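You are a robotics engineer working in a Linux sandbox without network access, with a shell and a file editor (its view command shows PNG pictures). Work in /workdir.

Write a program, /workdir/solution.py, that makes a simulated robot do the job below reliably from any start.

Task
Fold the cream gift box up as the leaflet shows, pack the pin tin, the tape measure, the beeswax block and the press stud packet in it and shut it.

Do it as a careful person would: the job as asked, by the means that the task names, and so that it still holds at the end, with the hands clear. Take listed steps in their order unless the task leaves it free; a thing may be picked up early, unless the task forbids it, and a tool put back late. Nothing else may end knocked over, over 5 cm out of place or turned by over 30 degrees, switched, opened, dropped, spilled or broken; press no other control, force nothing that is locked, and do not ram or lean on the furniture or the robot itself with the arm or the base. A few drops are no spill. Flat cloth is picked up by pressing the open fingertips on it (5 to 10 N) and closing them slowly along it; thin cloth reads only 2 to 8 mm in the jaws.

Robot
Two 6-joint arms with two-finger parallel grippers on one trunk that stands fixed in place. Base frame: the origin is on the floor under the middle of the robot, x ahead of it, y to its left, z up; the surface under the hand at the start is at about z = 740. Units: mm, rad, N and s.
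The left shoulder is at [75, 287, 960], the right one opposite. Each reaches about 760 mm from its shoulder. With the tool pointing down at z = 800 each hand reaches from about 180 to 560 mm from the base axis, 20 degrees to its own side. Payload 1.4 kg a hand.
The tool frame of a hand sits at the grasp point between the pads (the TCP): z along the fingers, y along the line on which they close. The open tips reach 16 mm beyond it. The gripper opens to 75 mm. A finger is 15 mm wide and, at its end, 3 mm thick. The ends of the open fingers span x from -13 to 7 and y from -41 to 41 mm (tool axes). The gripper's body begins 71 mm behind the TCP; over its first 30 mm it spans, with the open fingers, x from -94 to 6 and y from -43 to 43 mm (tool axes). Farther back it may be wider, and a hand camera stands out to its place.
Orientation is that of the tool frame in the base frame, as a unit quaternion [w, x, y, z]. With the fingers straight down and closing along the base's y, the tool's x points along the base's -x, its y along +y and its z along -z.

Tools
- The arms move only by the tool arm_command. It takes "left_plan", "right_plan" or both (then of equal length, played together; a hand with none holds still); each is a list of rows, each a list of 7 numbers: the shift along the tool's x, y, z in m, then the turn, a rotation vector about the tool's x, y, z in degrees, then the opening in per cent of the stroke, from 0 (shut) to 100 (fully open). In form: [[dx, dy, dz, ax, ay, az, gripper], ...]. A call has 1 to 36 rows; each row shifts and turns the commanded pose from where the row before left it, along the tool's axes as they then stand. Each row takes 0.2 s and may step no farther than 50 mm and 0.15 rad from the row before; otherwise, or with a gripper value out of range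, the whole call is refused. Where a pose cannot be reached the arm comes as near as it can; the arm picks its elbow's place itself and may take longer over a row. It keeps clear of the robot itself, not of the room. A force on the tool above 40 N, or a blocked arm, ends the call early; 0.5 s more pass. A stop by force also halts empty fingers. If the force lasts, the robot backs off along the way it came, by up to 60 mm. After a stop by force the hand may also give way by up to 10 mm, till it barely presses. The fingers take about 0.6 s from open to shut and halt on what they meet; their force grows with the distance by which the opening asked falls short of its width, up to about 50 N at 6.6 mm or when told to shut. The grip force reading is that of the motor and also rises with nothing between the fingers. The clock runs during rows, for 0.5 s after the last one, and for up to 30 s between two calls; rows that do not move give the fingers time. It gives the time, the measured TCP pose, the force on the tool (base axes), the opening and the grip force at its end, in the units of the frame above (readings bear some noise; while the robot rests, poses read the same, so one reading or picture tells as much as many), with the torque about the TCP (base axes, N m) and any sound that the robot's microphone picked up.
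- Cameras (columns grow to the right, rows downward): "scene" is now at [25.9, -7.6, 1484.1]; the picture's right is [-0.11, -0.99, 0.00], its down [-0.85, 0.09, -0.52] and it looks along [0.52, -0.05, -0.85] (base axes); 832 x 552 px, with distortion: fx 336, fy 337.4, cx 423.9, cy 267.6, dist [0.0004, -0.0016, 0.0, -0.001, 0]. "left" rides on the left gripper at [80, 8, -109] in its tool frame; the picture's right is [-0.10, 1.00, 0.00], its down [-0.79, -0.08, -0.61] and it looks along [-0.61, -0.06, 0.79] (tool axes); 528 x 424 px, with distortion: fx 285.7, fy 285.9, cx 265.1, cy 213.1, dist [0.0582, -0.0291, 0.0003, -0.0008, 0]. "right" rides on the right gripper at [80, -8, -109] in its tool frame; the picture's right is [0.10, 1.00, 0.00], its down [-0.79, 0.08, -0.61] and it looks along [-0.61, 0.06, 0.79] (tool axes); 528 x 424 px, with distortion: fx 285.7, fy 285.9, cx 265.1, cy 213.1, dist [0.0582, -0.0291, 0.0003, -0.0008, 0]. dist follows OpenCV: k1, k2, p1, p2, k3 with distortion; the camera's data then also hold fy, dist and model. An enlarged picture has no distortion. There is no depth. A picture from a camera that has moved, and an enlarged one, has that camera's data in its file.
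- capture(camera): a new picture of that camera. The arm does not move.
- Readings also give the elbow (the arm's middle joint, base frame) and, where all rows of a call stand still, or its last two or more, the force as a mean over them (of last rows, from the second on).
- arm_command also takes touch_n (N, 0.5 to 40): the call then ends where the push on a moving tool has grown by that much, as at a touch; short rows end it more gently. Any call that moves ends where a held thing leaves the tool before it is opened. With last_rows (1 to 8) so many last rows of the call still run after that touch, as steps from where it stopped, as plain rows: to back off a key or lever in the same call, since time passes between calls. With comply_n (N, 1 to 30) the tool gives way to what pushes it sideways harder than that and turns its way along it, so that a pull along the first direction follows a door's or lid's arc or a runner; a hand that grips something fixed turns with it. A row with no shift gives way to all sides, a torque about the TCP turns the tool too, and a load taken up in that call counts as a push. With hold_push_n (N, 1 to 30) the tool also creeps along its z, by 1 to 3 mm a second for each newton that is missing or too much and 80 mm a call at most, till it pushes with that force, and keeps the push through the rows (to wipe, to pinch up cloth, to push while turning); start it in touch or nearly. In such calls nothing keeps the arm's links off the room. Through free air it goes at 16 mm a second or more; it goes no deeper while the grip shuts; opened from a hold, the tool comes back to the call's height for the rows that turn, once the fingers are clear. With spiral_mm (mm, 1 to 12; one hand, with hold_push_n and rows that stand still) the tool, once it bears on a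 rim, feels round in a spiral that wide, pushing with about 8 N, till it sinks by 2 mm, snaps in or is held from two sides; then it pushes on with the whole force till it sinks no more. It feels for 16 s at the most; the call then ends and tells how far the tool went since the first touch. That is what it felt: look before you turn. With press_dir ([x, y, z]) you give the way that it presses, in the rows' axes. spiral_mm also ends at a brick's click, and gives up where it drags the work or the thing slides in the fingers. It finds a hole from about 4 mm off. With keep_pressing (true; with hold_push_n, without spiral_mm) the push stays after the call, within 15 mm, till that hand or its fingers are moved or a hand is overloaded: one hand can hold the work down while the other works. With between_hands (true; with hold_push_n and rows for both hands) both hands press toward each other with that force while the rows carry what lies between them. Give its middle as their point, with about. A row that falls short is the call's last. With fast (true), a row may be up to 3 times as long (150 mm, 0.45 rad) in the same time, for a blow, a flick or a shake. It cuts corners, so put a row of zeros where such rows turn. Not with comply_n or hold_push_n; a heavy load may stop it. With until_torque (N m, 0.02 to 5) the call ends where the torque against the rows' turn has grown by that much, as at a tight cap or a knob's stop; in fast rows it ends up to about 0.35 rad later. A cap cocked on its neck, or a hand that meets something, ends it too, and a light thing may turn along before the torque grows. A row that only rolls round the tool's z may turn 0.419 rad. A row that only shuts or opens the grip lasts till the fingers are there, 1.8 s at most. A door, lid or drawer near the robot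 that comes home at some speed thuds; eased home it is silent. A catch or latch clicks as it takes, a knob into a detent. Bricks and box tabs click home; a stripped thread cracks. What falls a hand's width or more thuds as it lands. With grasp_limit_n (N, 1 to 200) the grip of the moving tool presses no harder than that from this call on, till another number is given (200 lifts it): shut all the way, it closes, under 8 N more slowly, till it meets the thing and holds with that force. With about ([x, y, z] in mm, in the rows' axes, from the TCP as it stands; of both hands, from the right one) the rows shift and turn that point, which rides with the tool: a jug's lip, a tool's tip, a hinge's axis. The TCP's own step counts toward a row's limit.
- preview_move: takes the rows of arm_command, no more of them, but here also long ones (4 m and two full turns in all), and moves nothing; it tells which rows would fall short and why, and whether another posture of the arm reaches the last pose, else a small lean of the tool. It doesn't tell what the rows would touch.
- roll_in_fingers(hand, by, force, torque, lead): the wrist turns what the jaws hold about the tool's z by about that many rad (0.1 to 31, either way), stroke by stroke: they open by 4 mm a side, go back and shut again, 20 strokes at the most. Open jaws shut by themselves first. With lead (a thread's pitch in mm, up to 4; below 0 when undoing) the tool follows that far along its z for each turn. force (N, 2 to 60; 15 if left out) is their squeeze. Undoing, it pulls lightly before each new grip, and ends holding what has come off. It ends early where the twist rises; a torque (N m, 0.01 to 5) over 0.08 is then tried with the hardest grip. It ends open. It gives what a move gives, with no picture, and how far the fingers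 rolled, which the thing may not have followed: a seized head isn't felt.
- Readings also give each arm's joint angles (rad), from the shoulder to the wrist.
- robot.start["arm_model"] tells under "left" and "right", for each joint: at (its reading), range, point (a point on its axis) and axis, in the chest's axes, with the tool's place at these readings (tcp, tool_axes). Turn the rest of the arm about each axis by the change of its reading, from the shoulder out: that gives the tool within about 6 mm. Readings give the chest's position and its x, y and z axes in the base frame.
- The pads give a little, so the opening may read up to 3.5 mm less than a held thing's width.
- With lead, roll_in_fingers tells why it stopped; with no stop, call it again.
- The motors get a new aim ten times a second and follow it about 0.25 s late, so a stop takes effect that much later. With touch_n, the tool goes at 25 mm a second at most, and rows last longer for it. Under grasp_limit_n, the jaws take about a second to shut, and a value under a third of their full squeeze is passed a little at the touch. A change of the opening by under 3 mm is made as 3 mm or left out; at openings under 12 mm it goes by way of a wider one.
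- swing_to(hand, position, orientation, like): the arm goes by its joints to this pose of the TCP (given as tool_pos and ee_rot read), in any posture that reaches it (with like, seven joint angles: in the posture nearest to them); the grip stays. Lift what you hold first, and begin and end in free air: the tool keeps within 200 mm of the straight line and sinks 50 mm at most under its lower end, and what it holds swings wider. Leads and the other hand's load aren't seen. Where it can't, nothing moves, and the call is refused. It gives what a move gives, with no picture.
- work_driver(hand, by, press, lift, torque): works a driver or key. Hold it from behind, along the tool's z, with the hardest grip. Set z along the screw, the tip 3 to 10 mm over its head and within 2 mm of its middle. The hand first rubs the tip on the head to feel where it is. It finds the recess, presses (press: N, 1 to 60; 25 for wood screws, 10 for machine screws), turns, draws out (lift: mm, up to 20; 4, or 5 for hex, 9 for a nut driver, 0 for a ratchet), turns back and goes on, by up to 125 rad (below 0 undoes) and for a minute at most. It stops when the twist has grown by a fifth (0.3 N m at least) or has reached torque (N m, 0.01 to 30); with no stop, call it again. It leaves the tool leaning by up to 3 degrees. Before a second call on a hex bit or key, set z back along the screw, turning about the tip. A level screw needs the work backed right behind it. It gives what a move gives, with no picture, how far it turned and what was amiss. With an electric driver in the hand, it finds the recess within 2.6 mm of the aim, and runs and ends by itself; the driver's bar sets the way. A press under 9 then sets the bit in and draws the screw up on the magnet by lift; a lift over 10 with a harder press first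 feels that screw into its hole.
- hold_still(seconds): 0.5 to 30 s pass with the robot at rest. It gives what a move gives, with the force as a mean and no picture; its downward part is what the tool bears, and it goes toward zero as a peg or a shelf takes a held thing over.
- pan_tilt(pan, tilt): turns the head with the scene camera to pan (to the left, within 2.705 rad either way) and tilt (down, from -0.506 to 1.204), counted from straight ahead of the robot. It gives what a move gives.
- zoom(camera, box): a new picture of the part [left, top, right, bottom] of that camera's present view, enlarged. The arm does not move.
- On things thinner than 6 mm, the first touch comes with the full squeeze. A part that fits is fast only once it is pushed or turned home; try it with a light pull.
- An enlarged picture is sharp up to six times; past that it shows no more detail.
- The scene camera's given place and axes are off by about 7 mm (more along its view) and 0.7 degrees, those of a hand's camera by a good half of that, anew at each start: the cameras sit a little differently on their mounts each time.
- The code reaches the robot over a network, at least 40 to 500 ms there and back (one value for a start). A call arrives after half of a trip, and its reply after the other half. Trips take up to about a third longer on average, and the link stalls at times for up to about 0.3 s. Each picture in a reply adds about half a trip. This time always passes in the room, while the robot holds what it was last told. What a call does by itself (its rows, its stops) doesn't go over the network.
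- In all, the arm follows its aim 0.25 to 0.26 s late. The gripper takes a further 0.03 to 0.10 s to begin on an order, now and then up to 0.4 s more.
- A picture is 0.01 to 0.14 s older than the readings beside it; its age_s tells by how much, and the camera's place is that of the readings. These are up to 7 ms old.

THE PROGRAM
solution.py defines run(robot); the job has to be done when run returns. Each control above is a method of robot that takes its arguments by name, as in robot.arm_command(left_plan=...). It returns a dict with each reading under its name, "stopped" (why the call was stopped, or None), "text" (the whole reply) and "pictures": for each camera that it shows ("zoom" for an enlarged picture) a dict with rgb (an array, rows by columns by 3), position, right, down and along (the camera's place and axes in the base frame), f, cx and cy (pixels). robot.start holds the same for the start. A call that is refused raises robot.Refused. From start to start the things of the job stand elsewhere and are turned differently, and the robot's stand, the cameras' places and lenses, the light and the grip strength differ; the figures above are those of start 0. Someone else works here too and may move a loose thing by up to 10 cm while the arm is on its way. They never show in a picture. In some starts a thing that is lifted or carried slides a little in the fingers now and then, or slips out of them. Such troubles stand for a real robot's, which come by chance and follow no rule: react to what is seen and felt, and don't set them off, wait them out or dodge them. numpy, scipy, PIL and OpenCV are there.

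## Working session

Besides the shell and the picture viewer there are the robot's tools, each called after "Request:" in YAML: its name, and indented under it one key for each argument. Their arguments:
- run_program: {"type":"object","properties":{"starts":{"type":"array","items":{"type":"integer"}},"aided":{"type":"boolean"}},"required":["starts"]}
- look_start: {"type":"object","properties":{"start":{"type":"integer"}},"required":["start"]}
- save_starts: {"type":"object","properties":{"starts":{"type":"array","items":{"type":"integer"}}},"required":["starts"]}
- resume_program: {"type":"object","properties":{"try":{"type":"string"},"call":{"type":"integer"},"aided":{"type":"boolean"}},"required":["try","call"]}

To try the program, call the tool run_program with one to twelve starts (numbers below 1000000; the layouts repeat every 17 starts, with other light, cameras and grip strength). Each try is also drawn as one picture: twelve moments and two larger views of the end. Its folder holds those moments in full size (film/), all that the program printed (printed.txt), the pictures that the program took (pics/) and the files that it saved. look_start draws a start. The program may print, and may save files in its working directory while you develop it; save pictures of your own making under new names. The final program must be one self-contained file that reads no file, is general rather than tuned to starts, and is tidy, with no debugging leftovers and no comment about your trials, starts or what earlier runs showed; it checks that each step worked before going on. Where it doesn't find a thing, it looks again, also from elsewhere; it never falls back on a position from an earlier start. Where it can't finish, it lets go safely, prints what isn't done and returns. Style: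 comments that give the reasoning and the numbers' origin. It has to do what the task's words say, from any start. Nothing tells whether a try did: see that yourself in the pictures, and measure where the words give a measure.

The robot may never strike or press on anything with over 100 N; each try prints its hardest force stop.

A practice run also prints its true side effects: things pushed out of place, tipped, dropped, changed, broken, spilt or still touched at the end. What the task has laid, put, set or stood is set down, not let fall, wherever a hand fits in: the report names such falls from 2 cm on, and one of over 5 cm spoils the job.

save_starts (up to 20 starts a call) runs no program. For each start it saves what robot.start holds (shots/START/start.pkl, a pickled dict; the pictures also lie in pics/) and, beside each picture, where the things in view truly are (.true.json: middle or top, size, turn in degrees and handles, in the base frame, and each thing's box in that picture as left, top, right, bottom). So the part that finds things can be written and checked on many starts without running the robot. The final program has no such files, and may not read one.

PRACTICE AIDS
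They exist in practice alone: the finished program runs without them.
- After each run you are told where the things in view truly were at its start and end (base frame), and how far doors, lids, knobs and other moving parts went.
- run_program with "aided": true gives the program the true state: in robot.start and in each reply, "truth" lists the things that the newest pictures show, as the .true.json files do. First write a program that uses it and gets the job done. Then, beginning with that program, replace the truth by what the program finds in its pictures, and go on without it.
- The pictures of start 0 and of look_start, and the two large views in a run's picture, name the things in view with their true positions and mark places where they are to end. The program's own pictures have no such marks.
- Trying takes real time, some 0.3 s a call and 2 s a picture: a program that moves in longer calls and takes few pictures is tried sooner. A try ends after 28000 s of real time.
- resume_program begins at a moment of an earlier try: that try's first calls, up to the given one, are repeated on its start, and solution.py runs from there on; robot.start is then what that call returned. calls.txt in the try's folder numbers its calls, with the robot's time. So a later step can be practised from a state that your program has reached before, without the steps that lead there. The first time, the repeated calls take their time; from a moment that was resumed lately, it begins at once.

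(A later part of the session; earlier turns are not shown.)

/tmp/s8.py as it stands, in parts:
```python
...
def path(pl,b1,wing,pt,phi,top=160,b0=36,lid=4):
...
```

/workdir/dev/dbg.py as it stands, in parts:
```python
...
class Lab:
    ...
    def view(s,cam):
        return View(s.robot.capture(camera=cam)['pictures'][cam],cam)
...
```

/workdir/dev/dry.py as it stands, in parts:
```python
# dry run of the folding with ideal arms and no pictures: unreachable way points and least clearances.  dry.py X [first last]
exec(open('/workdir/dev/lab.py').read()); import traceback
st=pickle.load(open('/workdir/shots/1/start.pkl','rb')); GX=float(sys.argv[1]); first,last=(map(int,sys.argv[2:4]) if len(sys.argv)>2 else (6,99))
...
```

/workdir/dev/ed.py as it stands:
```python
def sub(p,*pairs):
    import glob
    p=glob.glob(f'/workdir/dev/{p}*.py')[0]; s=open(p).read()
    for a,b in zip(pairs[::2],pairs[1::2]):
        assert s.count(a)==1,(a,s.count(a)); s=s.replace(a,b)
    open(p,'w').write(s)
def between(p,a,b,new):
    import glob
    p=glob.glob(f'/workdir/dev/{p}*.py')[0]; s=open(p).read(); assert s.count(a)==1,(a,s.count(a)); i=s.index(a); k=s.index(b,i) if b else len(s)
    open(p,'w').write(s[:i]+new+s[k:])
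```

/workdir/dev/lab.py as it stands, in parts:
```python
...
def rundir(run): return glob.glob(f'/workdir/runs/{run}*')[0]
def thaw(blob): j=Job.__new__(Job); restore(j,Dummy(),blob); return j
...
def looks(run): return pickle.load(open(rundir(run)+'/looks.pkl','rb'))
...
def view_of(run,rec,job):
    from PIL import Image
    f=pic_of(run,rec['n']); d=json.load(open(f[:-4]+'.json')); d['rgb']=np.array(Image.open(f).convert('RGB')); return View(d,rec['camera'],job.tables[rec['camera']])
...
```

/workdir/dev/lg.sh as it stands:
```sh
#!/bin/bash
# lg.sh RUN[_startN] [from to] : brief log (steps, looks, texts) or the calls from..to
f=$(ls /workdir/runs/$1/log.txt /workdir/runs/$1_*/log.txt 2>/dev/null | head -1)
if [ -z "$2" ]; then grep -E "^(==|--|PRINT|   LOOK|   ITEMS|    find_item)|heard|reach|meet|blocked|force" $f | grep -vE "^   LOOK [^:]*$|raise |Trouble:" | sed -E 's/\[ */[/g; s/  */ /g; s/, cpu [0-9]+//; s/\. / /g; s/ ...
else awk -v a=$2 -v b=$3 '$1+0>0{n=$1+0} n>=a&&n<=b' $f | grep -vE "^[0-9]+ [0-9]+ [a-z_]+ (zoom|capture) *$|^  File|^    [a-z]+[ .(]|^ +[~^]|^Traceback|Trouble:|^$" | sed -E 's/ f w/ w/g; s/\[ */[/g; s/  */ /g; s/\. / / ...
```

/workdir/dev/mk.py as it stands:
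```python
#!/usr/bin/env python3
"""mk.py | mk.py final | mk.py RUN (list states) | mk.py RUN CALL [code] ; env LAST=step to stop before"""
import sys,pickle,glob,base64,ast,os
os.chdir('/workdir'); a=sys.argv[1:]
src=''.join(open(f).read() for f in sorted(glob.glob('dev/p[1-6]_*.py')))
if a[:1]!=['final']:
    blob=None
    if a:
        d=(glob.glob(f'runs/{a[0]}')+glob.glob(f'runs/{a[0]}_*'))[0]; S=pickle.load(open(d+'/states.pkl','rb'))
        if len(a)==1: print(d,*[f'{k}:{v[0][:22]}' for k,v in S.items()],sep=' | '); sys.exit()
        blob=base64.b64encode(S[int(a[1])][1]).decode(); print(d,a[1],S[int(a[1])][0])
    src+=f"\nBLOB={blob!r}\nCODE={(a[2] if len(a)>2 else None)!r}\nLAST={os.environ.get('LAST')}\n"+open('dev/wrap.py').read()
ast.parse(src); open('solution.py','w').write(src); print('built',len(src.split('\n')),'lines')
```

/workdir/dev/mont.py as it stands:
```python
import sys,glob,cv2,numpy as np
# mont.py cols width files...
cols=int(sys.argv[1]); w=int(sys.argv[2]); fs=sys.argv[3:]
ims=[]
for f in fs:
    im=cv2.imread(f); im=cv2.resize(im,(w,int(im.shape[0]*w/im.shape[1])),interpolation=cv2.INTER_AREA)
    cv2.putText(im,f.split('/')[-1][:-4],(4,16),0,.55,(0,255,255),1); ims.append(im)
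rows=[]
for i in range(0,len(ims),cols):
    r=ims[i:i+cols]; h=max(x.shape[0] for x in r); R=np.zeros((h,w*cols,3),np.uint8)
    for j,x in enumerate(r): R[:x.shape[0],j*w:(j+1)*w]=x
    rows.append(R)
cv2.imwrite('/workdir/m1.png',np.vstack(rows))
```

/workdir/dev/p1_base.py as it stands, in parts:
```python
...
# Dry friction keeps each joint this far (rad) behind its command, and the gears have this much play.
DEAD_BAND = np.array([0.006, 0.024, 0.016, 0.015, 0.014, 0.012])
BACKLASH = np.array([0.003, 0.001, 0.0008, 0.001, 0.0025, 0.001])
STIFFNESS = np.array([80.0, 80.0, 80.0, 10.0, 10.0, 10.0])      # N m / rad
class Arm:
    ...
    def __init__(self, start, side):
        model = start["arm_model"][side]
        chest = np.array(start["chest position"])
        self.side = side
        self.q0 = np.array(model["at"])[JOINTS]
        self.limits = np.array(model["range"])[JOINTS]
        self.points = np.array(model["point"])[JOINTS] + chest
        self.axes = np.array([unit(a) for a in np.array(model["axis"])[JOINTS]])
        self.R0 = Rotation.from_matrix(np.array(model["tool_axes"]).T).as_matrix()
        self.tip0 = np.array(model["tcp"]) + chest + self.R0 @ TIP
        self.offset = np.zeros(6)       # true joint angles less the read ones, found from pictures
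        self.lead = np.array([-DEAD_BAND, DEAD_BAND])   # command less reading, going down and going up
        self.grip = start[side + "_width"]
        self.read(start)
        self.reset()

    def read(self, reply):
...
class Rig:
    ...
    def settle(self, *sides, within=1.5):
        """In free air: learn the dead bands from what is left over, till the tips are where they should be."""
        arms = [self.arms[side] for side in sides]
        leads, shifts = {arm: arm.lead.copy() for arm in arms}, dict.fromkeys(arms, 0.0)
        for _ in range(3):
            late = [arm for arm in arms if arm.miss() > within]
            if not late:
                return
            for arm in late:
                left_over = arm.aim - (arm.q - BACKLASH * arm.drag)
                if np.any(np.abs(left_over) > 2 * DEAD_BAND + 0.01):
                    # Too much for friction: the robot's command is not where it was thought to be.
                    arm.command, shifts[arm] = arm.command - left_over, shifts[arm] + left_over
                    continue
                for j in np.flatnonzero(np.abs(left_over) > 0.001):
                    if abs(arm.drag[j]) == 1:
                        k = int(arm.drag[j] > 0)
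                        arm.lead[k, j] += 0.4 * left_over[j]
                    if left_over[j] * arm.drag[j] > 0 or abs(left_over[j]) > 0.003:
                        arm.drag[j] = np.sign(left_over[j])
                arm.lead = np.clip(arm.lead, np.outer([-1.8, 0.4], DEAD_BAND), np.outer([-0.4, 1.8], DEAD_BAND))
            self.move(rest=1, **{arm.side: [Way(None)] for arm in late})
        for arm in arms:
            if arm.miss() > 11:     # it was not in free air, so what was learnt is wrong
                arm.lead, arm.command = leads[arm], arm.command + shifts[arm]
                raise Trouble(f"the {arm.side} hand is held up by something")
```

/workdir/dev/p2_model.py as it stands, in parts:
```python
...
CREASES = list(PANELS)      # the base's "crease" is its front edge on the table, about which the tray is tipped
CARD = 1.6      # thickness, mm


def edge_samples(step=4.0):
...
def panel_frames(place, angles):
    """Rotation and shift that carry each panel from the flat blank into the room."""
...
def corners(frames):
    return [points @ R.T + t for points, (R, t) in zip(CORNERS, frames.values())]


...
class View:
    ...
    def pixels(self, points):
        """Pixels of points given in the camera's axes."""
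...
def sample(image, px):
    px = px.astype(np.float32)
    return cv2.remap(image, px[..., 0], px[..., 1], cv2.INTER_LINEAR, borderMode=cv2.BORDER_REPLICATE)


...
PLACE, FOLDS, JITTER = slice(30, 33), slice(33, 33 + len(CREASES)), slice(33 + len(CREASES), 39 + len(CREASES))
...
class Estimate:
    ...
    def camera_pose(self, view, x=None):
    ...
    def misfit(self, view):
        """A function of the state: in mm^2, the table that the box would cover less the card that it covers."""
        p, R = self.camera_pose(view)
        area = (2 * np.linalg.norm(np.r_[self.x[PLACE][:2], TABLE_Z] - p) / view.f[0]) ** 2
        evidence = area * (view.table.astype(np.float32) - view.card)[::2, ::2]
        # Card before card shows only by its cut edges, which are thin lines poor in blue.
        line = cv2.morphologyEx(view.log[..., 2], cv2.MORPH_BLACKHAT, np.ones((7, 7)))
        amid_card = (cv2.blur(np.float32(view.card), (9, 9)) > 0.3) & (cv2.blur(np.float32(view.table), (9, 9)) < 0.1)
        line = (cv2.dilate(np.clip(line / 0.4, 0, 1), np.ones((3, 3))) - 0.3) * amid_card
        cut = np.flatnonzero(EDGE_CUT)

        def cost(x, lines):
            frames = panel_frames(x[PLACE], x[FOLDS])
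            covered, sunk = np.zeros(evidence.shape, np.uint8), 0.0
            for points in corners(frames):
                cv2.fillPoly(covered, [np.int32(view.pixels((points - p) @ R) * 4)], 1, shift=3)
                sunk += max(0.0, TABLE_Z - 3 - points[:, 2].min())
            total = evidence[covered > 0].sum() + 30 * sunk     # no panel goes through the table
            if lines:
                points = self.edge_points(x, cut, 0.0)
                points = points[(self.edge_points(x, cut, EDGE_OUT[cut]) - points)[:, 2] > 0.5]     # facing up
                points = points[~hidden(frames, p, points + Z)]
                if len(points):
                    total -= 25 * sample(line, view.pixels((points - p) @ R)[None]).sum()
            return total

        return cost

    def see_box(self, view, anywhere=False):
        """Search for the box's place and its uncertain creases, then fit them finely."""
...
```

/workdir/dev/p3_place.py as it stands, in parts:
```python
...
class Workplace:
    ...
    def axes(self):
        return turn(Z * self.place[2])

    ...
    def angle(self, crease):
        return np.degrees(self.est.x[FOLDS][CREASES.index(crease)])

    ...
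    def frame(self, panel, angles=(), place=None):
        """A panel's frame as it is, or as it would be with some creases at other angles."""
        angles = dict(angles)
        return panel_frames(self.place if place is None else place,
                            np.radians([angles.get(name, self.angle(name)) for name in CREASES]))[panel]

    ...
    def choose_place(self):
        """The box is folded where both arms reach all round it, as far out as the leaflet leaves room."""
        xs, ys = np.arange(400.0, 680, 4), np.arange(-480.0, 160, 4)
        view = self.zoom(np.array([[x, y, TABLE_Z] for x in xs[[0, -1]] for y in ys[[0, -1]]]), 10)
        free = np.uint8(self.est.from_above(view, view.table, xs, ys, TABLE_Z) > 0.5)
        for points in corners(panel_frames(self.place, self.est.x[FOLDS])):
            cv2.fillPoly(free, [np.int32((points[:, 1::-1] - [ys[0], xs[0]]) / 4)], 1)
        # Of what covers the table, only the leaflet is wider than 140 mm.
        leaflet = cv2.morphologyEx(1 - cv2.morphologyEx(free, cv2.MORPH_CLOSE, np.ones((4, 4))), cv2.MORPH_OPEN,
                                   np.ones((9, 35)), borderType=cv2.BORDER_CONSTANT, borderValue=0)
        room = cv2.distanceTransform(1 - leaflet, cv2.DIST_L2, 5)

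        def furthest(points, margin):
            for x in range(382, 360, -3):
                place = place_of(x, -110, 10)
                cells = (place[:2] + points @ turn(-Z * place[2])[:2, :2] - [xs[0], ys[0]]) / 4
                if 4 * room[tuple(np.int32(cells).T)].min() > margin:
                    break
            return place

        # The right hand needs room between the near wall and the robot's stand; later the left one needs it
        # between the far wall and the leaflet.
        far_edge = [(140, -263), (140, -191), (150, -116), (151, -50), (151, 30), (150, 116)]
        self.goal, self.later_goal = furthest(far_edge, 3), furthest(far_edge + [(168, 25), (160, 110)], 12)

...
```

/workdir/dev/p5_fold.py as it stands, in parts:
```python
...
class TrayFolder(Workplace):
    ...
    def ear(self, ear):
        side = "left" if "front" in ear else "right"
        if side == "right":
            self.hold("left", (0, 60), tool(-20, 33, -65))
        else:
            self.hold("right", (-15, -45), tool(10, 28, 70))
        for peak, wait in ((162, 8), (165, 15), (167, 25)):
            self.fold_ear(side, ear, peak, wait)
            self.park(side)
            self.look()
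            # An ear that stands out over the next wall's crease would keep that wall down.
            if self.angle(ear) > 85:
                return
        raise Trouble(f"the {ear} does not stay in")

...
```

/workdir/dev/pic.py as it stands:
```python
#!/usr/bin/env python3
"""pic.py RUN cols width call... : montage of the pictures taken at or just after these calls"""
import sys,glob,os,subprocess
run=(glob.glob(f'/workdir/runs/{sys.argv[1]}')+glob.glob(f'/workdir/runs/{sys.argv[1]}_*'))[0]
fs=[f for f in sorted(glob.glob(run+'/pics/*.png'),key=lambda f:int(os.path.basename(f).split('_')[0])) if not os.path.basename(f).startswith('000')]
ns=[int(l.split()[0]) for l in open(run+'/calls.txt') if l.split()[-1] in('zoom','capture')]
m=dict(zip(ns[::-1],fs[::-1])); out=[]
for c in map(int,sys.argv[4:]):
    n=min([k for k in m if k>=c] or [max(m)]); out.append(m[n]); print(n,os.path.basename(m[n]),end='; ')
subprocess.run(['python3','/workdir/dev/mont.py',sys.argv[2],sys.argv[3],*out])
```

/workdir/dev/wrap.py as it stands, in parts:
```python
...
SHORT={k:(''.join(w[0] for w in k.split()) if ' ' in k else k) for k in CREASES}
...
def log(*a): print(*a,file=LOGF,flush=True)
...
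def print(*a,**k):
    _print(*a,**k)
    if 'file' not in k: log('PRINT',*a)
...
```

```bash
cd /workdir; cat > dev/ov.py <<'E'
# ov.py RUN call [crease=deg ...] : the look's picture near the tray with the true model drawn; cost scan of the first crease
exec(open('/workdir/dev/lab.py').read())
run=os.path.basename(rundir(sys.argv[1])); rec=[r for r in looks(run) if r['fn']=='see_box' and r['n']>=int(sys.argv[2])][0]
j=thaw(rec['state']); ang=pickle.loads(rec['state'])[6]; v=view_of(run,rec,j); j.est.see_box(v); x=j.est.x.copy()
xt=x.copy(); xt[FOLDS]=np.radians([ang.get(k,0) for k in CREASES]); p,R=j.est.camera_pose(v)
S=3; im=cv2.resize(v.rgb,None,fx=S,fy=S,interpolation=cv2.INTER_CUBIC); raw=im.copy()
for xx,c in((xt,(0,255,0)),(x,(255,0,0))):
    for pts in corners(panel_frames(xx[PLACE],xx[FOLDS])): cv2.polylines(im,[np.int32((v.pixels((pts-p)@R)+.5)*S)],True,c,1)
pts=np.array([[u,w,z] for u in(-110,110) for w in(-100,110) for z in(0,60)])@j.axes.T+j.origin; px=np.int32(v.pixels((pts-p)@R)*S); (a,b),(c,d)=np.maximum(px.min(0),0),px.max(0)
o=np.hstack([raw[b:d,a:c],im[b:d,a:c]]); k=min(1,1500/o.shape[1]); cv2.imwrite('/workdir/m1.png',cv2.resize(o,None,fx=k,fy=k,interpolation=cv2.INTER_AREA)[...,::-1])
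print(rec['n'],*[f'{SHORT[k]}:{a:.0f}/{b:.0f}' for k,a,b in zip(CREASES,np.degrees(x[FOLDS]),np.degrees(xt[FOLDS])) if abs(a)+abs(b)>5])
for name in sys.argv[3:]:
    cost=j.est.misfit(v); i=FOLDS.start+CREASES.index([k for k in CREASES if SHORT[k]==name][0])
    for xx in(x,xt):
        o=[]
        for a in range(70,112,2): y=xx.copy(); y[i]=np.radians(a); o.append(cost(y,True))
        print(name,*[f'{a}:{c-min(o):.0f}' for a,c in zip(range(70,112,2),o)])
E
python3 dev/ov.py 074_start9 381 nfe
```

```text
381 far:88/85 ffe:-6/-4 fbe:94/94 near:90/91 nfe:81/98 nbe:97/96
nfe 70:110 72:95 74:86 76:70 78:47 80:6 82:0 84:9 86:29 88:70 90:139 92:162 94:140 96:80 98:59 100:75 102:121 104:123 106:121 108:123 110:131
nfe 70:111 72:98 74:82 76:69 78:46 80:15 82:0 84:11 86:30 88:66 90:147 92:165 94:149 96:87 98:68 100:78 102:129 104:128 106:129 108:130 110:137
```

View /workdir/m1.png

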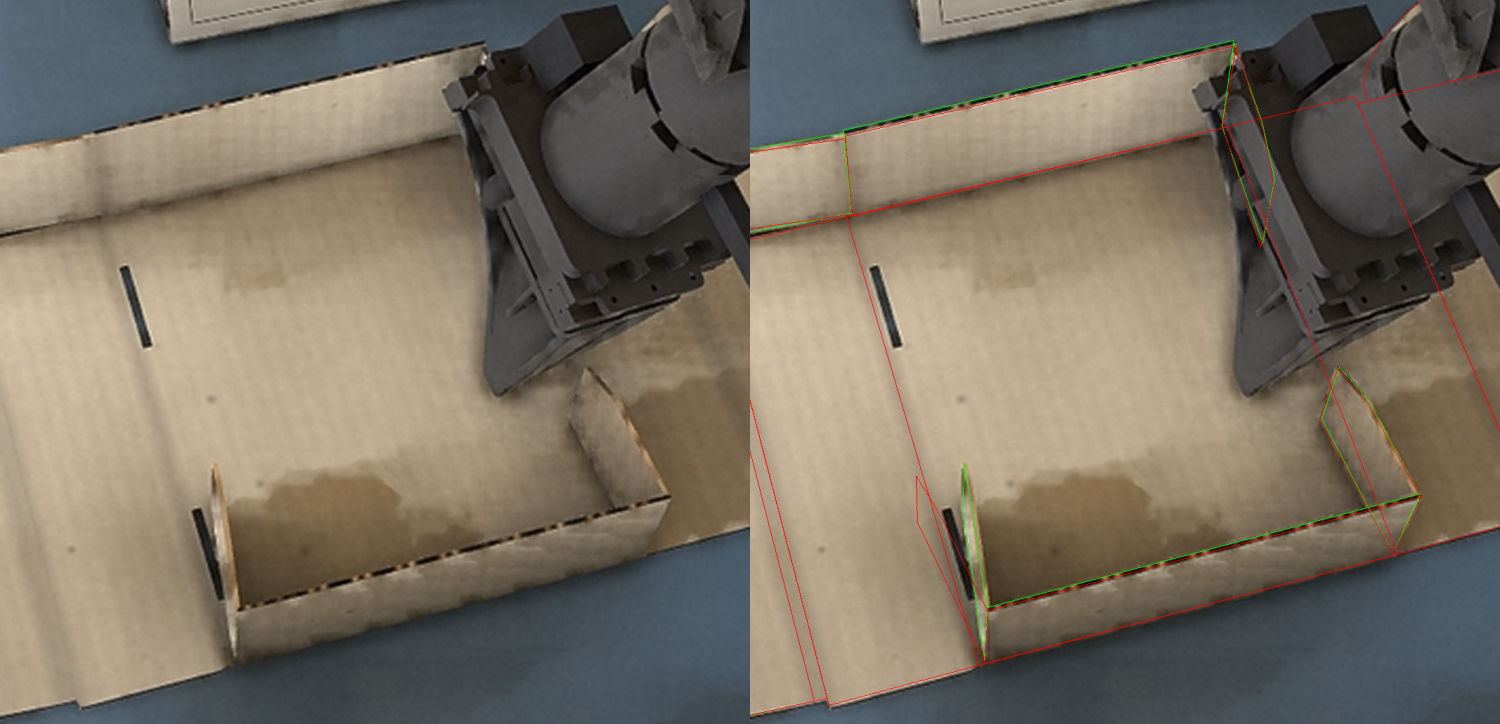

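```bash
cd /workdir; cat > /tmp/e4.py <<'E'
exec(open('/workdir/dev/ed.py').read())
sub('p2','''        line = (cv2.dilate(np.clip(line / 0.4, 0, 1), np.ones((3, 3))) - 0.3) * amid_card
''','''        slot = cv2.dilate(np.uint8(view.warm < 0.36), np.ones((5, 5)))      # dark lines too, but bluish
        line = (cv2.dilate(np.clip(line / 0.4, 0, 1) * (1 - slot), np.ones((3, 3))) - 0.3) * amid_card
''')
sub('p5','for peak, wait in ((162, 8), (165, 15), (167, 25)):','for peak, wait, least in ((161, 6, 84), (163, 8, 78), (165, 15, 72)):','if self.angle(ear) > 85:','if self.angle(ear) > least:')
sub('p3','''        room = cv2.distanceTransform(1 - leaflet, cv2.DIST_L2, 5)
''','''        room = 4 * np.minimum(cv2.distanceTransform(1 - leaflet, cv2.DIST_L2, 5), 100)
''','if 4 * room[tuple','if room[tuple')
E
python3 /tmp/e4.py; python3 dev/ov.py 074_start9 381 nfe; python3 dev/ov.py 074_start3 416 nfe;  python3 dev/evl.py 067 068 071 072 074 2>&1 | tail -30; python3 dev/jstat.py 074
```

```text
381 far:88/85 ffe:-6/-4 fbe:94/94 near:90/91 nfe:83/98 nbe:97/96
nfe 70:70 72:69 74:71 76:74 78:58 80:16 82:7 84:0 86:27 88:53 90:105 92:122 94:100 96:40 98:19 100:35 102:81 104:83 106:82 108:83 110:91
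nfe 70:62 72:60 74:59 76:62 78:46 80:15 82:0 84:11 86:26 88:43 90:99 92:115 94:99 96:37 98:18 100:28 102:79 104:78 106:79 108:80 110:87
416 far:92/89 ffe:-6/-4 fbe:97/96 near:90/89 nfe:97/96 nbe:88/89
nfe 70:51 72:57 74:67 76:74 78:77 80:91 82:98 84:100 86:93 88:84 90:74 92:47 94:0 96:14 98:51 100:54 102:53 104:55 106:57 108:67 110:78
nfe 70:44 72:52 74:60 76:67 78:75 80:86 82:87 84:91 86:86 88:77 90:68 92:42 94:0 96:7 98:39 100:46 102:48 104:49 106:51 108:63 110:72
067_start1 139 n281 2.1s near:73>65/66 nfe:-30>-1/-1 nbe:-30>-10/8
067_start1 537 n253 1.6s back:30>36/90 lid:6>5/5 nbe:84>96/86
067_start1 570 n238 2.3s back:30>30/39 fw:89>89/91 nbe:80>84/86 nw:88>90/87
067_start1 575 n151 0.6s nbe:84>94/85 nw:94>90/87
067_start1 590 n232 0.7s back:30>24/32 nbe:82>96/85 nw:89>92/87
068_start1 765 n274 0.7s nbe:81>95/84 nw:88>87/87
071_start1 773 n160 1.0s lid:62>64/63 flap:64>61/60 nbe:84>90/90 nw:88>75/88
071_start1 789 n255 2.0s lid:78>81/80 flap:95>83/94 nbe:89>94/90 nw:88>79/88
071_start1 803 n231 0.9s lid:80>90/94 flap:88>87/86 nbe:95>103/90 nw:88>87/88
072_start0 733 n265 1.7s back:30>5/-0 lid:6>13/21 nbe:79>82/81
074_start9 381 n329 1.6s nfe:90>83/98 nbe:95>97/96
074_start9 469 n318 0.7s nfe:82>82/98 nbe:96>95/96
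074_start9 490 n295 0.6s nfe:90>81/99 nbe:94>95/96
325 median 1.3 >7: 16 >15: 5
j1 r+6±3 r-6±4 l+5±4 l-4±6 r-10±4 r+3±6 l+6±4 l-5±5 
    settle 8.4±3.6 v<12 5.7±4.5 v<40 6.7±4.0 v<999 2.7±5.9 | g0:5.3 g0.1:4.9 g0.2:5.0 g0.35:5.2 g0.5:5.5 g0.8:6.1 
j2 r+21±5 r-20±5 l+26±6 l-21±9 r+16±5 r-22±5 l+21±8 l-24±6 
    settle 23.8±6.7 v<12 23.2±5.7 v<40 20.2±6.8 v<999 21.8±8.2 | g0:7.5 g0.1:6.0 g0.2:5.7 g0.35:5.6 g0.5:5.7 g0.8:6.1 
j3 r-21±8 r+9±5 l-23±9 l+4±7 r-19±7 r+11±6 l-22±8 l+11±8 
    settle 16.7±9.5 v<12 9.9±8.2 v<40 13.8±9.8 v<999 20.2±11.3 | g0:10.4 g0.1:7.8 g0.2:7.8 g0.35:8.0 g0.5:8.4 g0.8:9.2 
j4 r-14±7 r+16±8 l-14±11 l+17±6 r+15±8 r-10±5 l-15±11 l+17±10 
    settle 14.2±6.1 v<12 1.5±12.2 v<40 15.9±7.6 v<999 17.9±8.7 | g0:9.2 g0.1:9.1 g0.2:9.2 g0.35:9.5 g0.5:9.8 g0.8:10.5 
j5 r+16±4 l+12±3 l-9±11 r-24±19 r+12±3 l-12±17 l+13±4 r-27±21 
    settle 11.7±3.3 v<12 8.1±9.3 v<40 20.2±17.1 v<999 15.8±3.5 | g0:12.2 g0.1:11.3 g0.2:10.9 g0.35:10.6 g0.5:10.5 g0.8:10.7 
j6 r+13±4 r-13±5 l-9±5 l+12±7 r-17±6 r+9±5 l-10±5 l+13±4 
    settle 10.8±4.0 v<12 10.3±5.5 v<40 13.6±6.3 v<999 13.9±5.9 | g0:5.6 g0.1:5.1 g0.2:5.1 g0.35:5.2 g0.5:5.5 g0.8:6.1 
```

```bash
cd /workdir; cat > /tmp/sl.py <<'E'
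exec(open('/workdir/dev/lab.py').read())
run='074_start9'; rec=[r for r in looks(run) if r['fn']=='see_box' and r['n']>=381][0]
j=thaw(rec['state']); v=view_of(run,rec,j); j.est.see_box(v); p,R=j.est.camera_pose(v)
line = cv2.morphologyEx(v.log[..., 2], cv2.MORPH_BLACKHAT, np.ones((7, 7)))
lr = cv2.morphologyEx(v.log[..., 0], cv2.MORPH_BLACKHAT, np.ones((7, 7)))
np.set_printoptions(precision=2)
for u in(52,-45,-60):
    P=np.array([[u,w,1.6] for w in np.arange(68,83.,1)])@j.axes.T+j.origin; px=v.pixels((P-p)@R)[None]
    print(u,'warm',sample(v.warm,px)[0],'\n   line',sample(line,px)[0],'\n   lr',sample(lr,px)[0])
fr=j.frame('near front ear',{'near front ear':98})
for w in(90,105,115,130):
    P=np.array([[-149.5 if w<117 else -142,w,z] for z in np.arange(-5,6.,1)])@fr[0].T+fr[1]; px=v.pixels((P-p)@R)[None]
    print('ear',w,'warm',sample(v.warm,px)[0],'\n   line',sample(line,px)[0],'\n   lr',sample(lr,px)[0])
E
python3 /tmp/sl.py
```

```text
52 warm [0.56 0.56 0.56 0.55 0.52 0.48 0.38 0.31 0.41 0.48 0.53 0.56 0.57 0.56 0.56] 
   line [0.01 0.02 0.02 0.02 0.01 0.27 0.78 0.87 0.76 0.15 0.01 0.06 0.07 0.05 0.02] 
   lr [0.   0.   0.   0.01 0.01 0.31 0.92 1.09 0.86 0.19 0.   0.02 0.02 0.01 0.  ]
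-45 warm [0.58 0.53 0.51 0.56 0.57 0.55 0.52 0.46 0.56 0.56 0.58 0.61 0.62 0.62 0.61] 
   line [0.   0.   0.   0.   0.09 0.4  0.97 1.05 0.94 0.2  0.01 0.05 0.05 0.04 0.01] 
   lr [0.   0.   0.   0.   0.1  0.44 1.03 1.16 0.95 0.22 0.   0.01 0.   0.01 0.  ]
-60 warm [0.88 0.85 0.74 0.64 0.61 0.62 0.66 0.52 0.56 0.54 0.56 0.59 0.59 0.59 0.6 ] 
   line [0.   0.   0.   0.   0.   0.32 1.18 1.32 1.13 0.27 0.01 0.04 0.02 0.   0.  ] 
   lr [0.   0.   0.01 0.   0.   0.26 1.08 1.37 1.15 0.3  0.01 0.02 0.01 0.   0.  ]
ear 90 warm [0.59 0.64 0.64 0.7  0.79 0.89 0.97 0.98 0.86 0.84 0.84] 
   line [1.2  0.62 0.07 0.04 0.01 0.05 0.05 0.21 0.09 0.05 0.04] 
   lr [1.17 0.54 0.   0.03 0.   0.01 0.   0.1  0.08 0.06 0.05]
ear 105 warm [0.57 0.57 0.52 0.54 0.62 0.77 0.85 0.92 0.88 0.85 0.83] 
   line [0.27 0.05 0.   0.   0.   0.   0.   0.13 0.13 0.09 0.05] 
   lr [0.26 0.04 0.   0.   0.   0.01 0.   0.05 0.08 0.07 0.05]
ear 115 warm [0.59 0.56 0.51 0.53 0.61 0.76 0.79 0.76 0.71 0.71 0.72] 
   line [0.07 0.   0.   0.   0.   0.05 0.07 0.06 0.02 0.02 0.03] 
   lr [0.04 0.   0.   0.   0.   0.01 0.04 0.01 0.02 0.02 0.02]
ear 130 warm [0.57 0.58 0.58 0.63 0.82 0.81 0.76 0.64 0.6  0.59 0.59] 
   line [0.01 0.01 0.   0.19 0.57 0.34 0.23 0.04 0.   0.   0.  ] 
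   lr [0.01 0.01 0.   0.13 0.33 0.11 0.05 0.   0.   0.   0.  ]
```

```bash
cd /workdir; cat > /tmp/e5.py <<'E'
exec(open('/workdir/dev/ed.py').read())
sub('p2','''        slot = cv2.dilate(np.uint8(view.warm < 0.36), np.ones((5, 5)))      # dark lines too, but bluish
        line = (cv2.dilate(np.clip(line / 0.4, 0, 1) * (1 - slot), np.ones((3, 3))) - 0.3) * amid_card
''','''        base = panel_frames(self.x[PLACE], self.x[FOLDS])["base"]
        for slot in SLOTS:      # these are such lines too
            cv2.fillPoly(line, [np.int32(view.pixels((slot @ base[0].T + base[1] - p) @ R).round())], 0)
        line = (cv2.dilate(np.clip(line / 0.4, 0, 1), np.ones((3, 3))) - 0.3) * amid_card
''','''CARD = 1.6      # thickness, mm
''','''CARD = 1.6      # thickness, mm
SLOTS = np.array([[(s * u, v, 0) for u, v in ((32, 71), (73, 71), (73, 79), (32, 79))] for s in (1, -1)])   # widened
''')
E
python3 /tmp/e5.py; python3 dev/ov.py 074_start9 381 nfe;  python3 dev/evl.py 074 2>&1 | tail -30; python3 dev/mk.py 074_start9; python3 dev/mk.py 074_start3;
```

```text
381 far:88/85 ffe:-6/-4 fbe:94/94 near:90/91 nfe:98/98 nbe:97/96
nfe 70:127 72:128 74:128 76:127 78:131 80:127 82:130 84:136 86:141 88:137 90:125 92:110 94:85 96:23 98:0 100:16 102:62 104:64 106:62 108:64 110:72
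nfe 70:121 72:120 74:118 76:119 78:121 80:120 82:121 84:128 86:133 88:128 90:120 92:107 94:84 96:21 98:0 100:9 102:60 104:59 106:59 108:61 110:68

101 median 0.7 >7: 0 >15: 0
runs/074_start9 | 0:find the flat box | 5:calibrate the arms | 30:choose the place of wo | 31:clear the place of wor | 32:pick | 41:put | 55:pick | 65:put | 76:pick | 87:put | 98:slide the box there | 121:calibrate the arms the | 142:fold up the near side  | 151:lift_wall | 186:push_wall | 205:fold up the far side w | 234:lift_wall | 273:push_wall | 298:fold in the near back  | 309:fold_ear | 332:fold in the far back e | 350:fold in the near front | 360:fold_ear | 381:fold_ear | 393:fold_ear | 406:stand_back | 412:fold in the near front | 422:fold_ear | 435:fold_ear | 449:fold_ear | 460:stand_back | 466:fold in the near front | 476:fold_ear | 490:fold_ear | 503:fold_ear | 517:stand_back
runs/074_start3 | 0:find the flat box | 4:calibrate the arms | 29:choose the place of wo | 30:clear the place of wor | 31:pick | 41:put | 52:pick | 61:put | 75:pick | 87:put | 99:pick | 109:put | 123:slide the box there | 173:calibrate the arms the | 200:fold up the near side  | 210:lift_wall | 242:push_wall | 258:fold up the far side w | 269:lift_wall | 310:push_wall | 336:fold in the near back  | 348:fold_ear | 366:fold in the far back e | 384:fold in the near front | 394:fold_ear | 416:fold_ear | 430:fold_ear | 442:stand_back | 448:fold in the near front | 455:fold_ear | 469:fold_ear | 483:fold_ear | 495:stand_back | 501:fold in the near front | 510:fold_ear | 523:fold_ear | 537:fold_ear | 549:stand_back
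```

```bash
cd /workdir; cat > /tmp/e6.py <<'E'
exec(open('/workdir/dev/ed.py').read())
sub('p1','''DEAD_BAND = np.array([0.006, 0.024, 0.016, 0.015, 0.014, 0.012])
''','''DEAD_BAND = np.array([0.007, 0.022, 0.016, 0.014, 0.012, 0.012])
SAG = np.array([0.0, 0.0, -0.006, 0.001, 0.0, 0.0])     # the same from the forearm's weight, whichever way it goes
''','self.lead = np.array([-DEAD_BAND, DEAD_BAND])   #','self.lead = SAG + [-DEAD_BAND, DEAD_BAND]       #',
'''                arm.lead = np.clip(arm.lead, np.outer([-1.8, 0.4], DEAD_BAND), np.outer([-0.4, 1.8], DEAD_BAND))
''','''                arm.lead = SAG + np.clip(arm.lead - SAG, *(np.outer(k, DEAD_BAND) for k in ([-1.6, 0.5], [-0.5, 1.6])))
''')
E
python3 /tmp/e6.py; python3 dev/mk.py 074_start9 350
```

```text
runs/074_start9 350 fold in the near front ear
built 1992 lines
```

Request:
resume_program:
  try: "074_start9"
  call: 350
  aided: true

```text
start 9: the program ran to its end; ended at 1553 s after 340 calls; force stops 0; side effects: none; picture: runs/075_start9/film.png
truly, at the start (base frame, mm): cream gift box middle [302.0, -260.0, 741.0], turned -165.0 degrees; pin tin middle [296.0, 147.0, 749.0], turned 36.0 degrees; cream gift box inside top [302.0, -262.0, 742.0], turned -165.0 degrees; tape measure middle [318.0, 39.0, 750.0], turned -122.0 degrees; beeswax block middle [437.0, -2.0, 749.0], turned 118.0 degrees; press stud packet middle [450.0, 81.0, 749.0], turned -1.0 degrees; cream gift box front wall middle [274.0, -157.0, 741.0], turned to -0.0 degrees (shut 90.0, open 0.0); cream gift box left side middle [421.0, -229.0, 741.0], turned to 0.0 degrees (shut 90.0, open 0.0); cream gift box left front ear middle [394.0, -126.0, 741.0], turned to -0.0 degrees (shut 90.0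, open 0.0); cream gift box wall top middle [267.0, -128.0, 741.0], turned to -0.0 degrees (shut 90.0, open 0.0); cream gift box inner wall middle [260.0, -99.0, 741.0], turned to -0.0 degrees (shut 90.0, open 0.0); cream gift box back wall middle [329.0, -364.0, 741.0], turned to -0.0 degrees (shut 90.0, open 0.0); cream gift box left back ear middle [448.0, -332.0, 741.0], turned to 0.0 degrees (shut 90.0, open 0.0); cream gift box right side middle [182.0, -292.0, 741.0], turned to 0.0 degrees (shut 90.0, open 0.0); cream gift box right back ear middle [209.0, -395.0, 741.0], turned to 0.0 degrees (shut 90.0, open 0.0); cream gift box lid middle [355.0, -464.0, 741.0], turned to 0.0 degrees (shut 90.0, open 0.0)
truly, at the end (base frame, mm): cream gift box middle [408.0, 129.0, 741.0], turned 170.0 degrees; pin tin middle [452.0, 136.0, 751.0], turned -34.0 degrees; cream gift box inside top [408.0, 127.0, 742.0], turned 170.0 degrees; tape measure middle [372.0, 146.0, 752.0], turned -175.0 degrees; beeswax block middle [361.0, 89.0, 751.0], turned 81.0 degrees; press stud packet middle [442.0, 77.0, 751.0], turned -101.0 degrees; cream gift box wall top middle [421.0, 205.0, 796.0], turned to 87.3 degrees (shut 90.0, open 0.0); cream gift box front wall middle [421.0, 207.0, 769.0], turned to 89.5 degrees (shut 90.0, open 0.0); cream gift box inner wall middle [421.0, 202.0, 769.0], turned to 92.0 degrees (shut 90.0, open 0.0); cream gift box right side middle [314.0, 145.0, 769.0], turned to 91.3 degrees (shut 90.0, open 0.0); cream gift box right back ear middle [330.0, 64.0, 768.0], turned to 91.3 degrees (shut 90.0, open 0.0); cream gift box left side middle [502.0, 112.0, 769.0], turned to 90.7 degrees (shut 90.0, open 0.0); cream gift box right lid wing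 middle [291.0, 0.0, 856.0], turned to 87.4 degrees (shut 90.0, open 0.0); cream gift box back wall middle [391.0, 30.0, 759.0], turned to 40.7 degrees (shut 90.0, open 0.0); cream gift box left back ear middle [460.0, 42.0, 768.0], turned to 91.3 degrees (shut 90.0, open 0.0); cream gift box lid flap middle [375.0, -63.0, 926.0], turned to 56.1 degrees (shut 90.0, open 0.0)
truly, parts that move: cream gift box front wall turns from 90 (shut) to 0 (open) degrees: -0 at the start, -4.1 to 90.6 on the way, 89.5 at the end; cream gift box left side turns from 90 (shut) to 0 (open) degrees: 0 at the start, 0 to 150.8 on the way, 90.7 at the end; cream gift box left front ear turns from 90 (shut) to 0 (open) degrees: -0 at the start, -33.5 to 162.8 on the way, 89.9 at the end; cream gift box wall top turns from 90 (shut) to 0 (open) degrees: -0 at the start, -0 to 102.9 on the way, 87.3 at the end; cream gift box inner wall turns from 90 (shut) to 0 (open) degrees: -0 at the start, -0 to 106.7 on the way, 92 at the end; cream gift box back wall turns from 90 (shut) to 0 (open) degrees: -0 at the start, -3.3 to 90.6 on the way, 40.7 at the end; cream gift box left back ear turns from 90 (shut) to 0 (open) degrees: 0 at the start, -30.3 to 163.6 on the way, 91.3 at the end; cream gift box right side turns from 90 (shut) to 0 (open) degrees: 0 at the start, 0 to 155.2 on the way, 91.3 at the end
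Trying to shut the lid: the lid does not come over
Trying to shut the lid: the box is not where it was, and is not to be seen nearby
Trying to shut the lid: the left arm would pass a joint's end at [399. 251. 905.]
Not done: shut the lid
calls 690 t 1553 cpu 41
```

```bash
cd /workdir; W=130 dev/lg.sh 075_start9 | awk '/STEP 14/,0' | cut -c1-130
```

```text
== STEP 14 fold up the back wall with the lid (call 464)
 LOOK [367.5 -111.3 9.3] d[0.5 0.7 0.3] far:86>86/91 nbe:96>96/96
 LOOK [367.9 -113.4 9.6] d[0.9 0.6 0.6] far:86>86/91 nbe:96>97/96
 LOOK [366.5 -108 -11.4] d[0.5 1 -0.4] far:86>86/91 nbe:97>95/96
 LOOK [366.5 -110.2 -11.2] d[1.5 0.8 -0.2] tilt1.0 back:30>33/36 lid:6>5/3 far:86>86/91 nbe:95>91/96
== STEP 15 fold in the lid's near wing (call 493)
-- bend near wing 0 (call 493)
 LOOK [364.8 -51 15.5] d[1.8 -0 0.5] far:86>86/91 nbe:91>96/96
 LOOK [366.3 -50.4 -6.5] d[2.3 -0.4 0.5] tilt1.0 back:34>30/32 lid:5>4/2 flap:-0>-9/-10 far:86>86/91 nbe:96>93/96 nw:89>99/88
== STEP 16 fold in the lid's far wing (call 510)
-- bend far wing 0 (call 510)
 LOOK [368.4 -9.8 -31.4] d[2.4 1.2 0.6] far:86>86/91 nbe:93>94/96 nw:99>90/88
 LOOK [371.9 -9.4 -31.6] d[2.9 0.6 0.4] tilt2.0 back:30>31/30 lid:4>4/4 flap:-10>-17/0 far:86>86/91 fw:89>96/92 nbe:94>101/96 nw:9
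== STEP 17 fold in the lid's flap (call 522)
-- bend flap 0 (call 522)
 LOOK [360.9 -73.6 -8.1] d[2.9 1.4 -0.1] tilt2.0 flap:-17>-7/0 far:86>86/91 nbe:101>94/96 nw:96>95/88
 LOOK [360.2 -75.7 -9.1] d[0.2 0.3 -0.1] back:31>34/32 lid:3>2/3 flap:58>56/57 far:86>86/91 nbe:94>95/96 nw:95>93/88
== STEP 18 let go of the tray (call 538)
== STEP 19 pack the four things (call 542)
 LOOK [359.9 -75.5 -9.2] d[-0.1 1.5 -0.2] far:86>86/91 nbe:95>95/96 nw:93>90/88
 ITEMS press[489 227]171 s0.97 d[-1 1] pin[297 147]0 s0.88 d[1 0] beeswax[523 145]162 s0.82 d[-2 1] tape[403 173]0 s0.93 d[0 2]
-- pick press stud packet (call 544)
 find_item [483 232] 171 s0.99
-- put (call 554)
 LOOK [360.1 -76.3 -9.3] d[0.1 0.7 -0.3] far:86>86/91 nbe:95>93/96 nw:90>90/88
 ITEMS press[397 -119]81 s0.78 d[1 1] pin[297 147]0 s0.88 d[1 0] beeswax[523 145]162 s0.82 d[-2 1] tape[403 173]0 s0.93 d[0 2]
-- pick pin tin (call 569)
 find_item [293 151] 0 s0.83
-- put (call 581)
 LOOK [360.1 -76.3 -9.3] d[0.1 0.7 -0.3] far:86>86/91 nbe:93>94/96 nw:90>90/88
 ITEMS press[397 -119]81 s0.78 d[1 1] pin[411 -51]0 s0.85 d[5 1] beeswax[523 145]162 s0.82 d[-2 1] tape[403 173]0 s0.94 d[0 2]
-- pick beeswax block (call 595)
 find_item [519 149] 162 s0.54
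-- put (call 607)
 LOOK [360.1 -76.2 -9.2] d[0.1 0.8 -0.2] far:86>86/91 nbe:94>94/96 nw:90>91/88
 ITEMS press[397 -119]81 s0.77 d[1 1] pin[411 -51]0 s0.85 d[5 1] beeswax[317 -103]81 s0.93 d[0 1] tape[403 173]0 s0.94 d[0 2]
-- pick tape measure (call 624)
 find_item [396 178] 0 s0.80
-- put (call 634)
 LOOK [360.1 -76.3 -9.2] d[0.1 0.7 -0.2] far:86>86/91 nbe:94>96/96 nw:91>87/88
 ITEMS press[397 -119]81 s0.76 d[1 1] pin[411 -53]0 s0.84 d[5 -1] beeswax[317 -103]81 s0.93 d[0 1] tape[331 -43]0 s0.80 d[4 1]
== STEP 20 shut the lid (call 649)
-- swing_lid (call 649)
 LOOK [360.1 -76.2 -9.2] d[0.1 0.8 -0.2] far:86>86/91 nbe:96>92/96 nw:87>91/88
 LOOK [371.2 -44.2 -11.1] d[1.2 -0.2 -1.1] lid:62>39/36 flap:60>54/57 far:86>86/91 nbe:92>92/96 nw:91>91/88
 LOOK [380.5 -2.6 -10.5] d[0.5 0.4 0.5] lid:62>36/36 flap:60>57/57 far:86>86/91 nbe:92>87/96 nw:91>94/88
 LOOK [391.3 51.8 -10.6] d[-0.7 0.8 0.4] lid:62>35/36 flap:60>59/56 far:86>86/91 nbe:87>87/95 nw:94>106/88
 LOOK [404.3 109.9 -9.9] d[0.3 -0.1 0.1] lid:62>38/36 flap:60>53/56 far:86>86/91 nbe:87>87/95 nw:106>111/88
PRINT Trying to shut the lid: the lid does not come over
-- stand_back (call 670)
== STEP 20 shut the lid (call 677)
-- swing_lid (call 677)
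 LOOK [374.5 75.2 -64 ] d[-33.5 -53.8 -54 ] back:89>89/41 lid:38>30/21 flap:53>58/56 far:86>86/91 nw:111>110/88
PRINT Trying to shut the lid: the box is not where it was, and is not to be seen nearby
-- stand_back (call 680)
== STEP 20 shut the lid (call 686)
-- swing_lid (call 686)
PRINT Trying to shut the lid: the left arm would pass a joint's end at [399 251 905]
-- stand_back (call 686)
PRINT Not done: shut the lid
```

View /workdir/runs/075_start9/film.png

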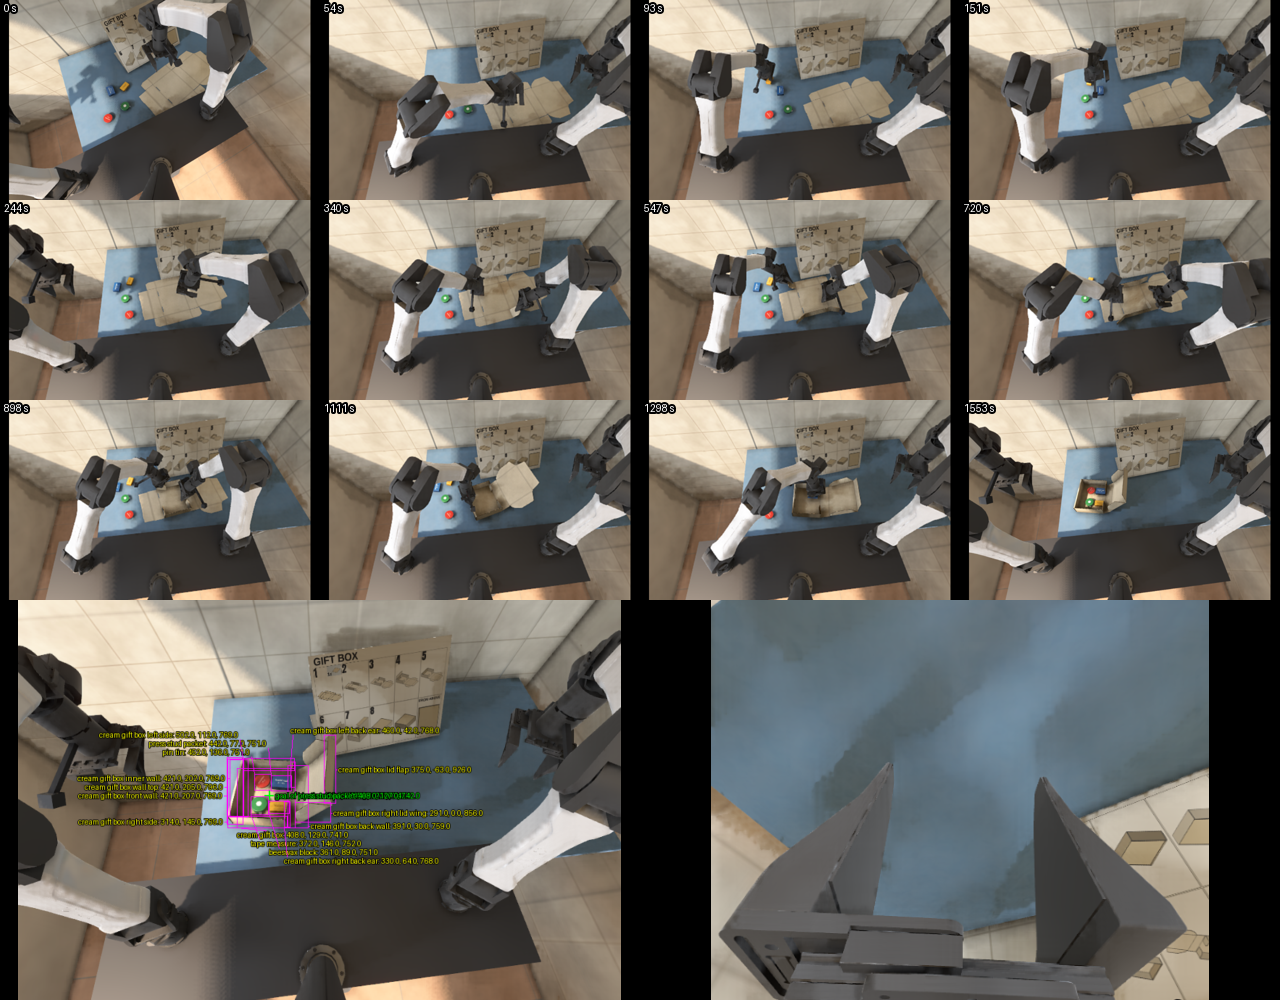

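```bash
cd /workdir; W=170 dev/lg.sh 075_start9 649 663; python3 dev/pic.py 075_start9 2 750 650 662; ls -la --time-style=full-iso runs/075_start9 runs/074_start9 runs/074_start3 runs/073_start9 | grep -E "solution|film.png|log.txt"
```

```text
 ITEMS press[397 -119]81 s0.76 d[1 1] pin[411 -53]0 s0.84 d[5 -1] beeswax[317 -103]81 s0.93 d[0 1] tape[331 -43]0 s0.80 d[4 1]
== STEP 20 shut the lid (call 649, cpu 31)
-- swing_lid (call 649)
650 swing_lid L[0 103 110] e[-0.3 -2.3 -0.3] w0.0 
 LOOK [360.1 -76.2 -9.2] d[0.1 0.8 -0.2] far:86>86/91 nbe:96>92/96 nw:87>91/88
652 swing_lid L[-1 93 49] e[-1.2 1.2 0.7] w0.0 
653 swing_lid L[1 93 49] e[0.8 0.5 0.9] w0.0 
654 swing_lid L[2 82 49] e[2.3 0.4 1 ] w0.0 
655 swing_lid R[0 -273 98] e[-0 0.6 -1 ] w0.0 
656 swing_lid R[-2 -241 81] e[-2.5 -1 -0.7] w0.0 
657 swing_lid R[-4 -33 118] e[-3.7 -1 -2.1] f[-0 1.6 -1.2] w0.0 lid=36 back=91
658 swing_lid R[-3 -31 118] e[-3.5 -2.8 0.4] f[-0 1.5 -1.3] w0.0 front=90
659 swing_lid L[2 136 195] e[2.4 1 5.1] w0.0 nbe=96 fbe=96
660 swing_lid R[1 -10 101] e[1 1 3.5] f[-0 1 -1.7] w0.0 fbe=94
 LOOK [371.2 -44.2 -11.1] d[1.2 -0.2 -1.1] lid:62>39/36 flap:60>54/57 far:86>86/91 nbe:92>92/96 nw:91>91/88
662 swing_lid R[-2 -3 99] e[-1.7 4.5 9.1] f[-0 0.8 -1.8] w0.0 
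651 714_zoom.png; 663 726_zoom.png; -rw-r--r--  1 agent agent 1476746 1970-01-01 00:00:00.000000000 +0000 film.png
-rw-r--r--  1 agent agent    6917 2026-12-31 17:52:38.074006853 +0000 log.txt
-rw-r--r--  1 agent agent   99580 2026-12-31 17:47:32.414302483 +0000 solution.py
-rw-r--r--  1 agent agent 1493485 1970-01-01 00:00:00.000000000 +0000 film.png
-rw-r--r--  1 agent agent   41954 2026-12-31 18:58:00.438426693 +0000 log.txt
-rw-r--r--  1 agent agent  103070 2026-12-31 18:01:52.029087846 +0000 solution.py
-rw-r--r--  1 agent agent 1462572 1970-01-01 00:00:00.000000000 +0000 film.png
-rw-r--r--  1 agent agent   40128 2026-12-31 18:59:27.059190100 +0000 log.txt
-rw-r--r--  1 agent agent  103070 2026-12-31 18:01:52.538291515 +0000 solution.py
-rw-r--r--  1 agent agent 1422497 1970-01-01 00:00:00.000000000 +0000 film.png
-rw-r--r--  1 agent agent   27797 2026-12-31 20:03:22.342293555 +0000 log.txt
-rw-r--r--  1 agent agent  141725 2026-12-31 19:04:57.159881014 +0000 solution.py
```

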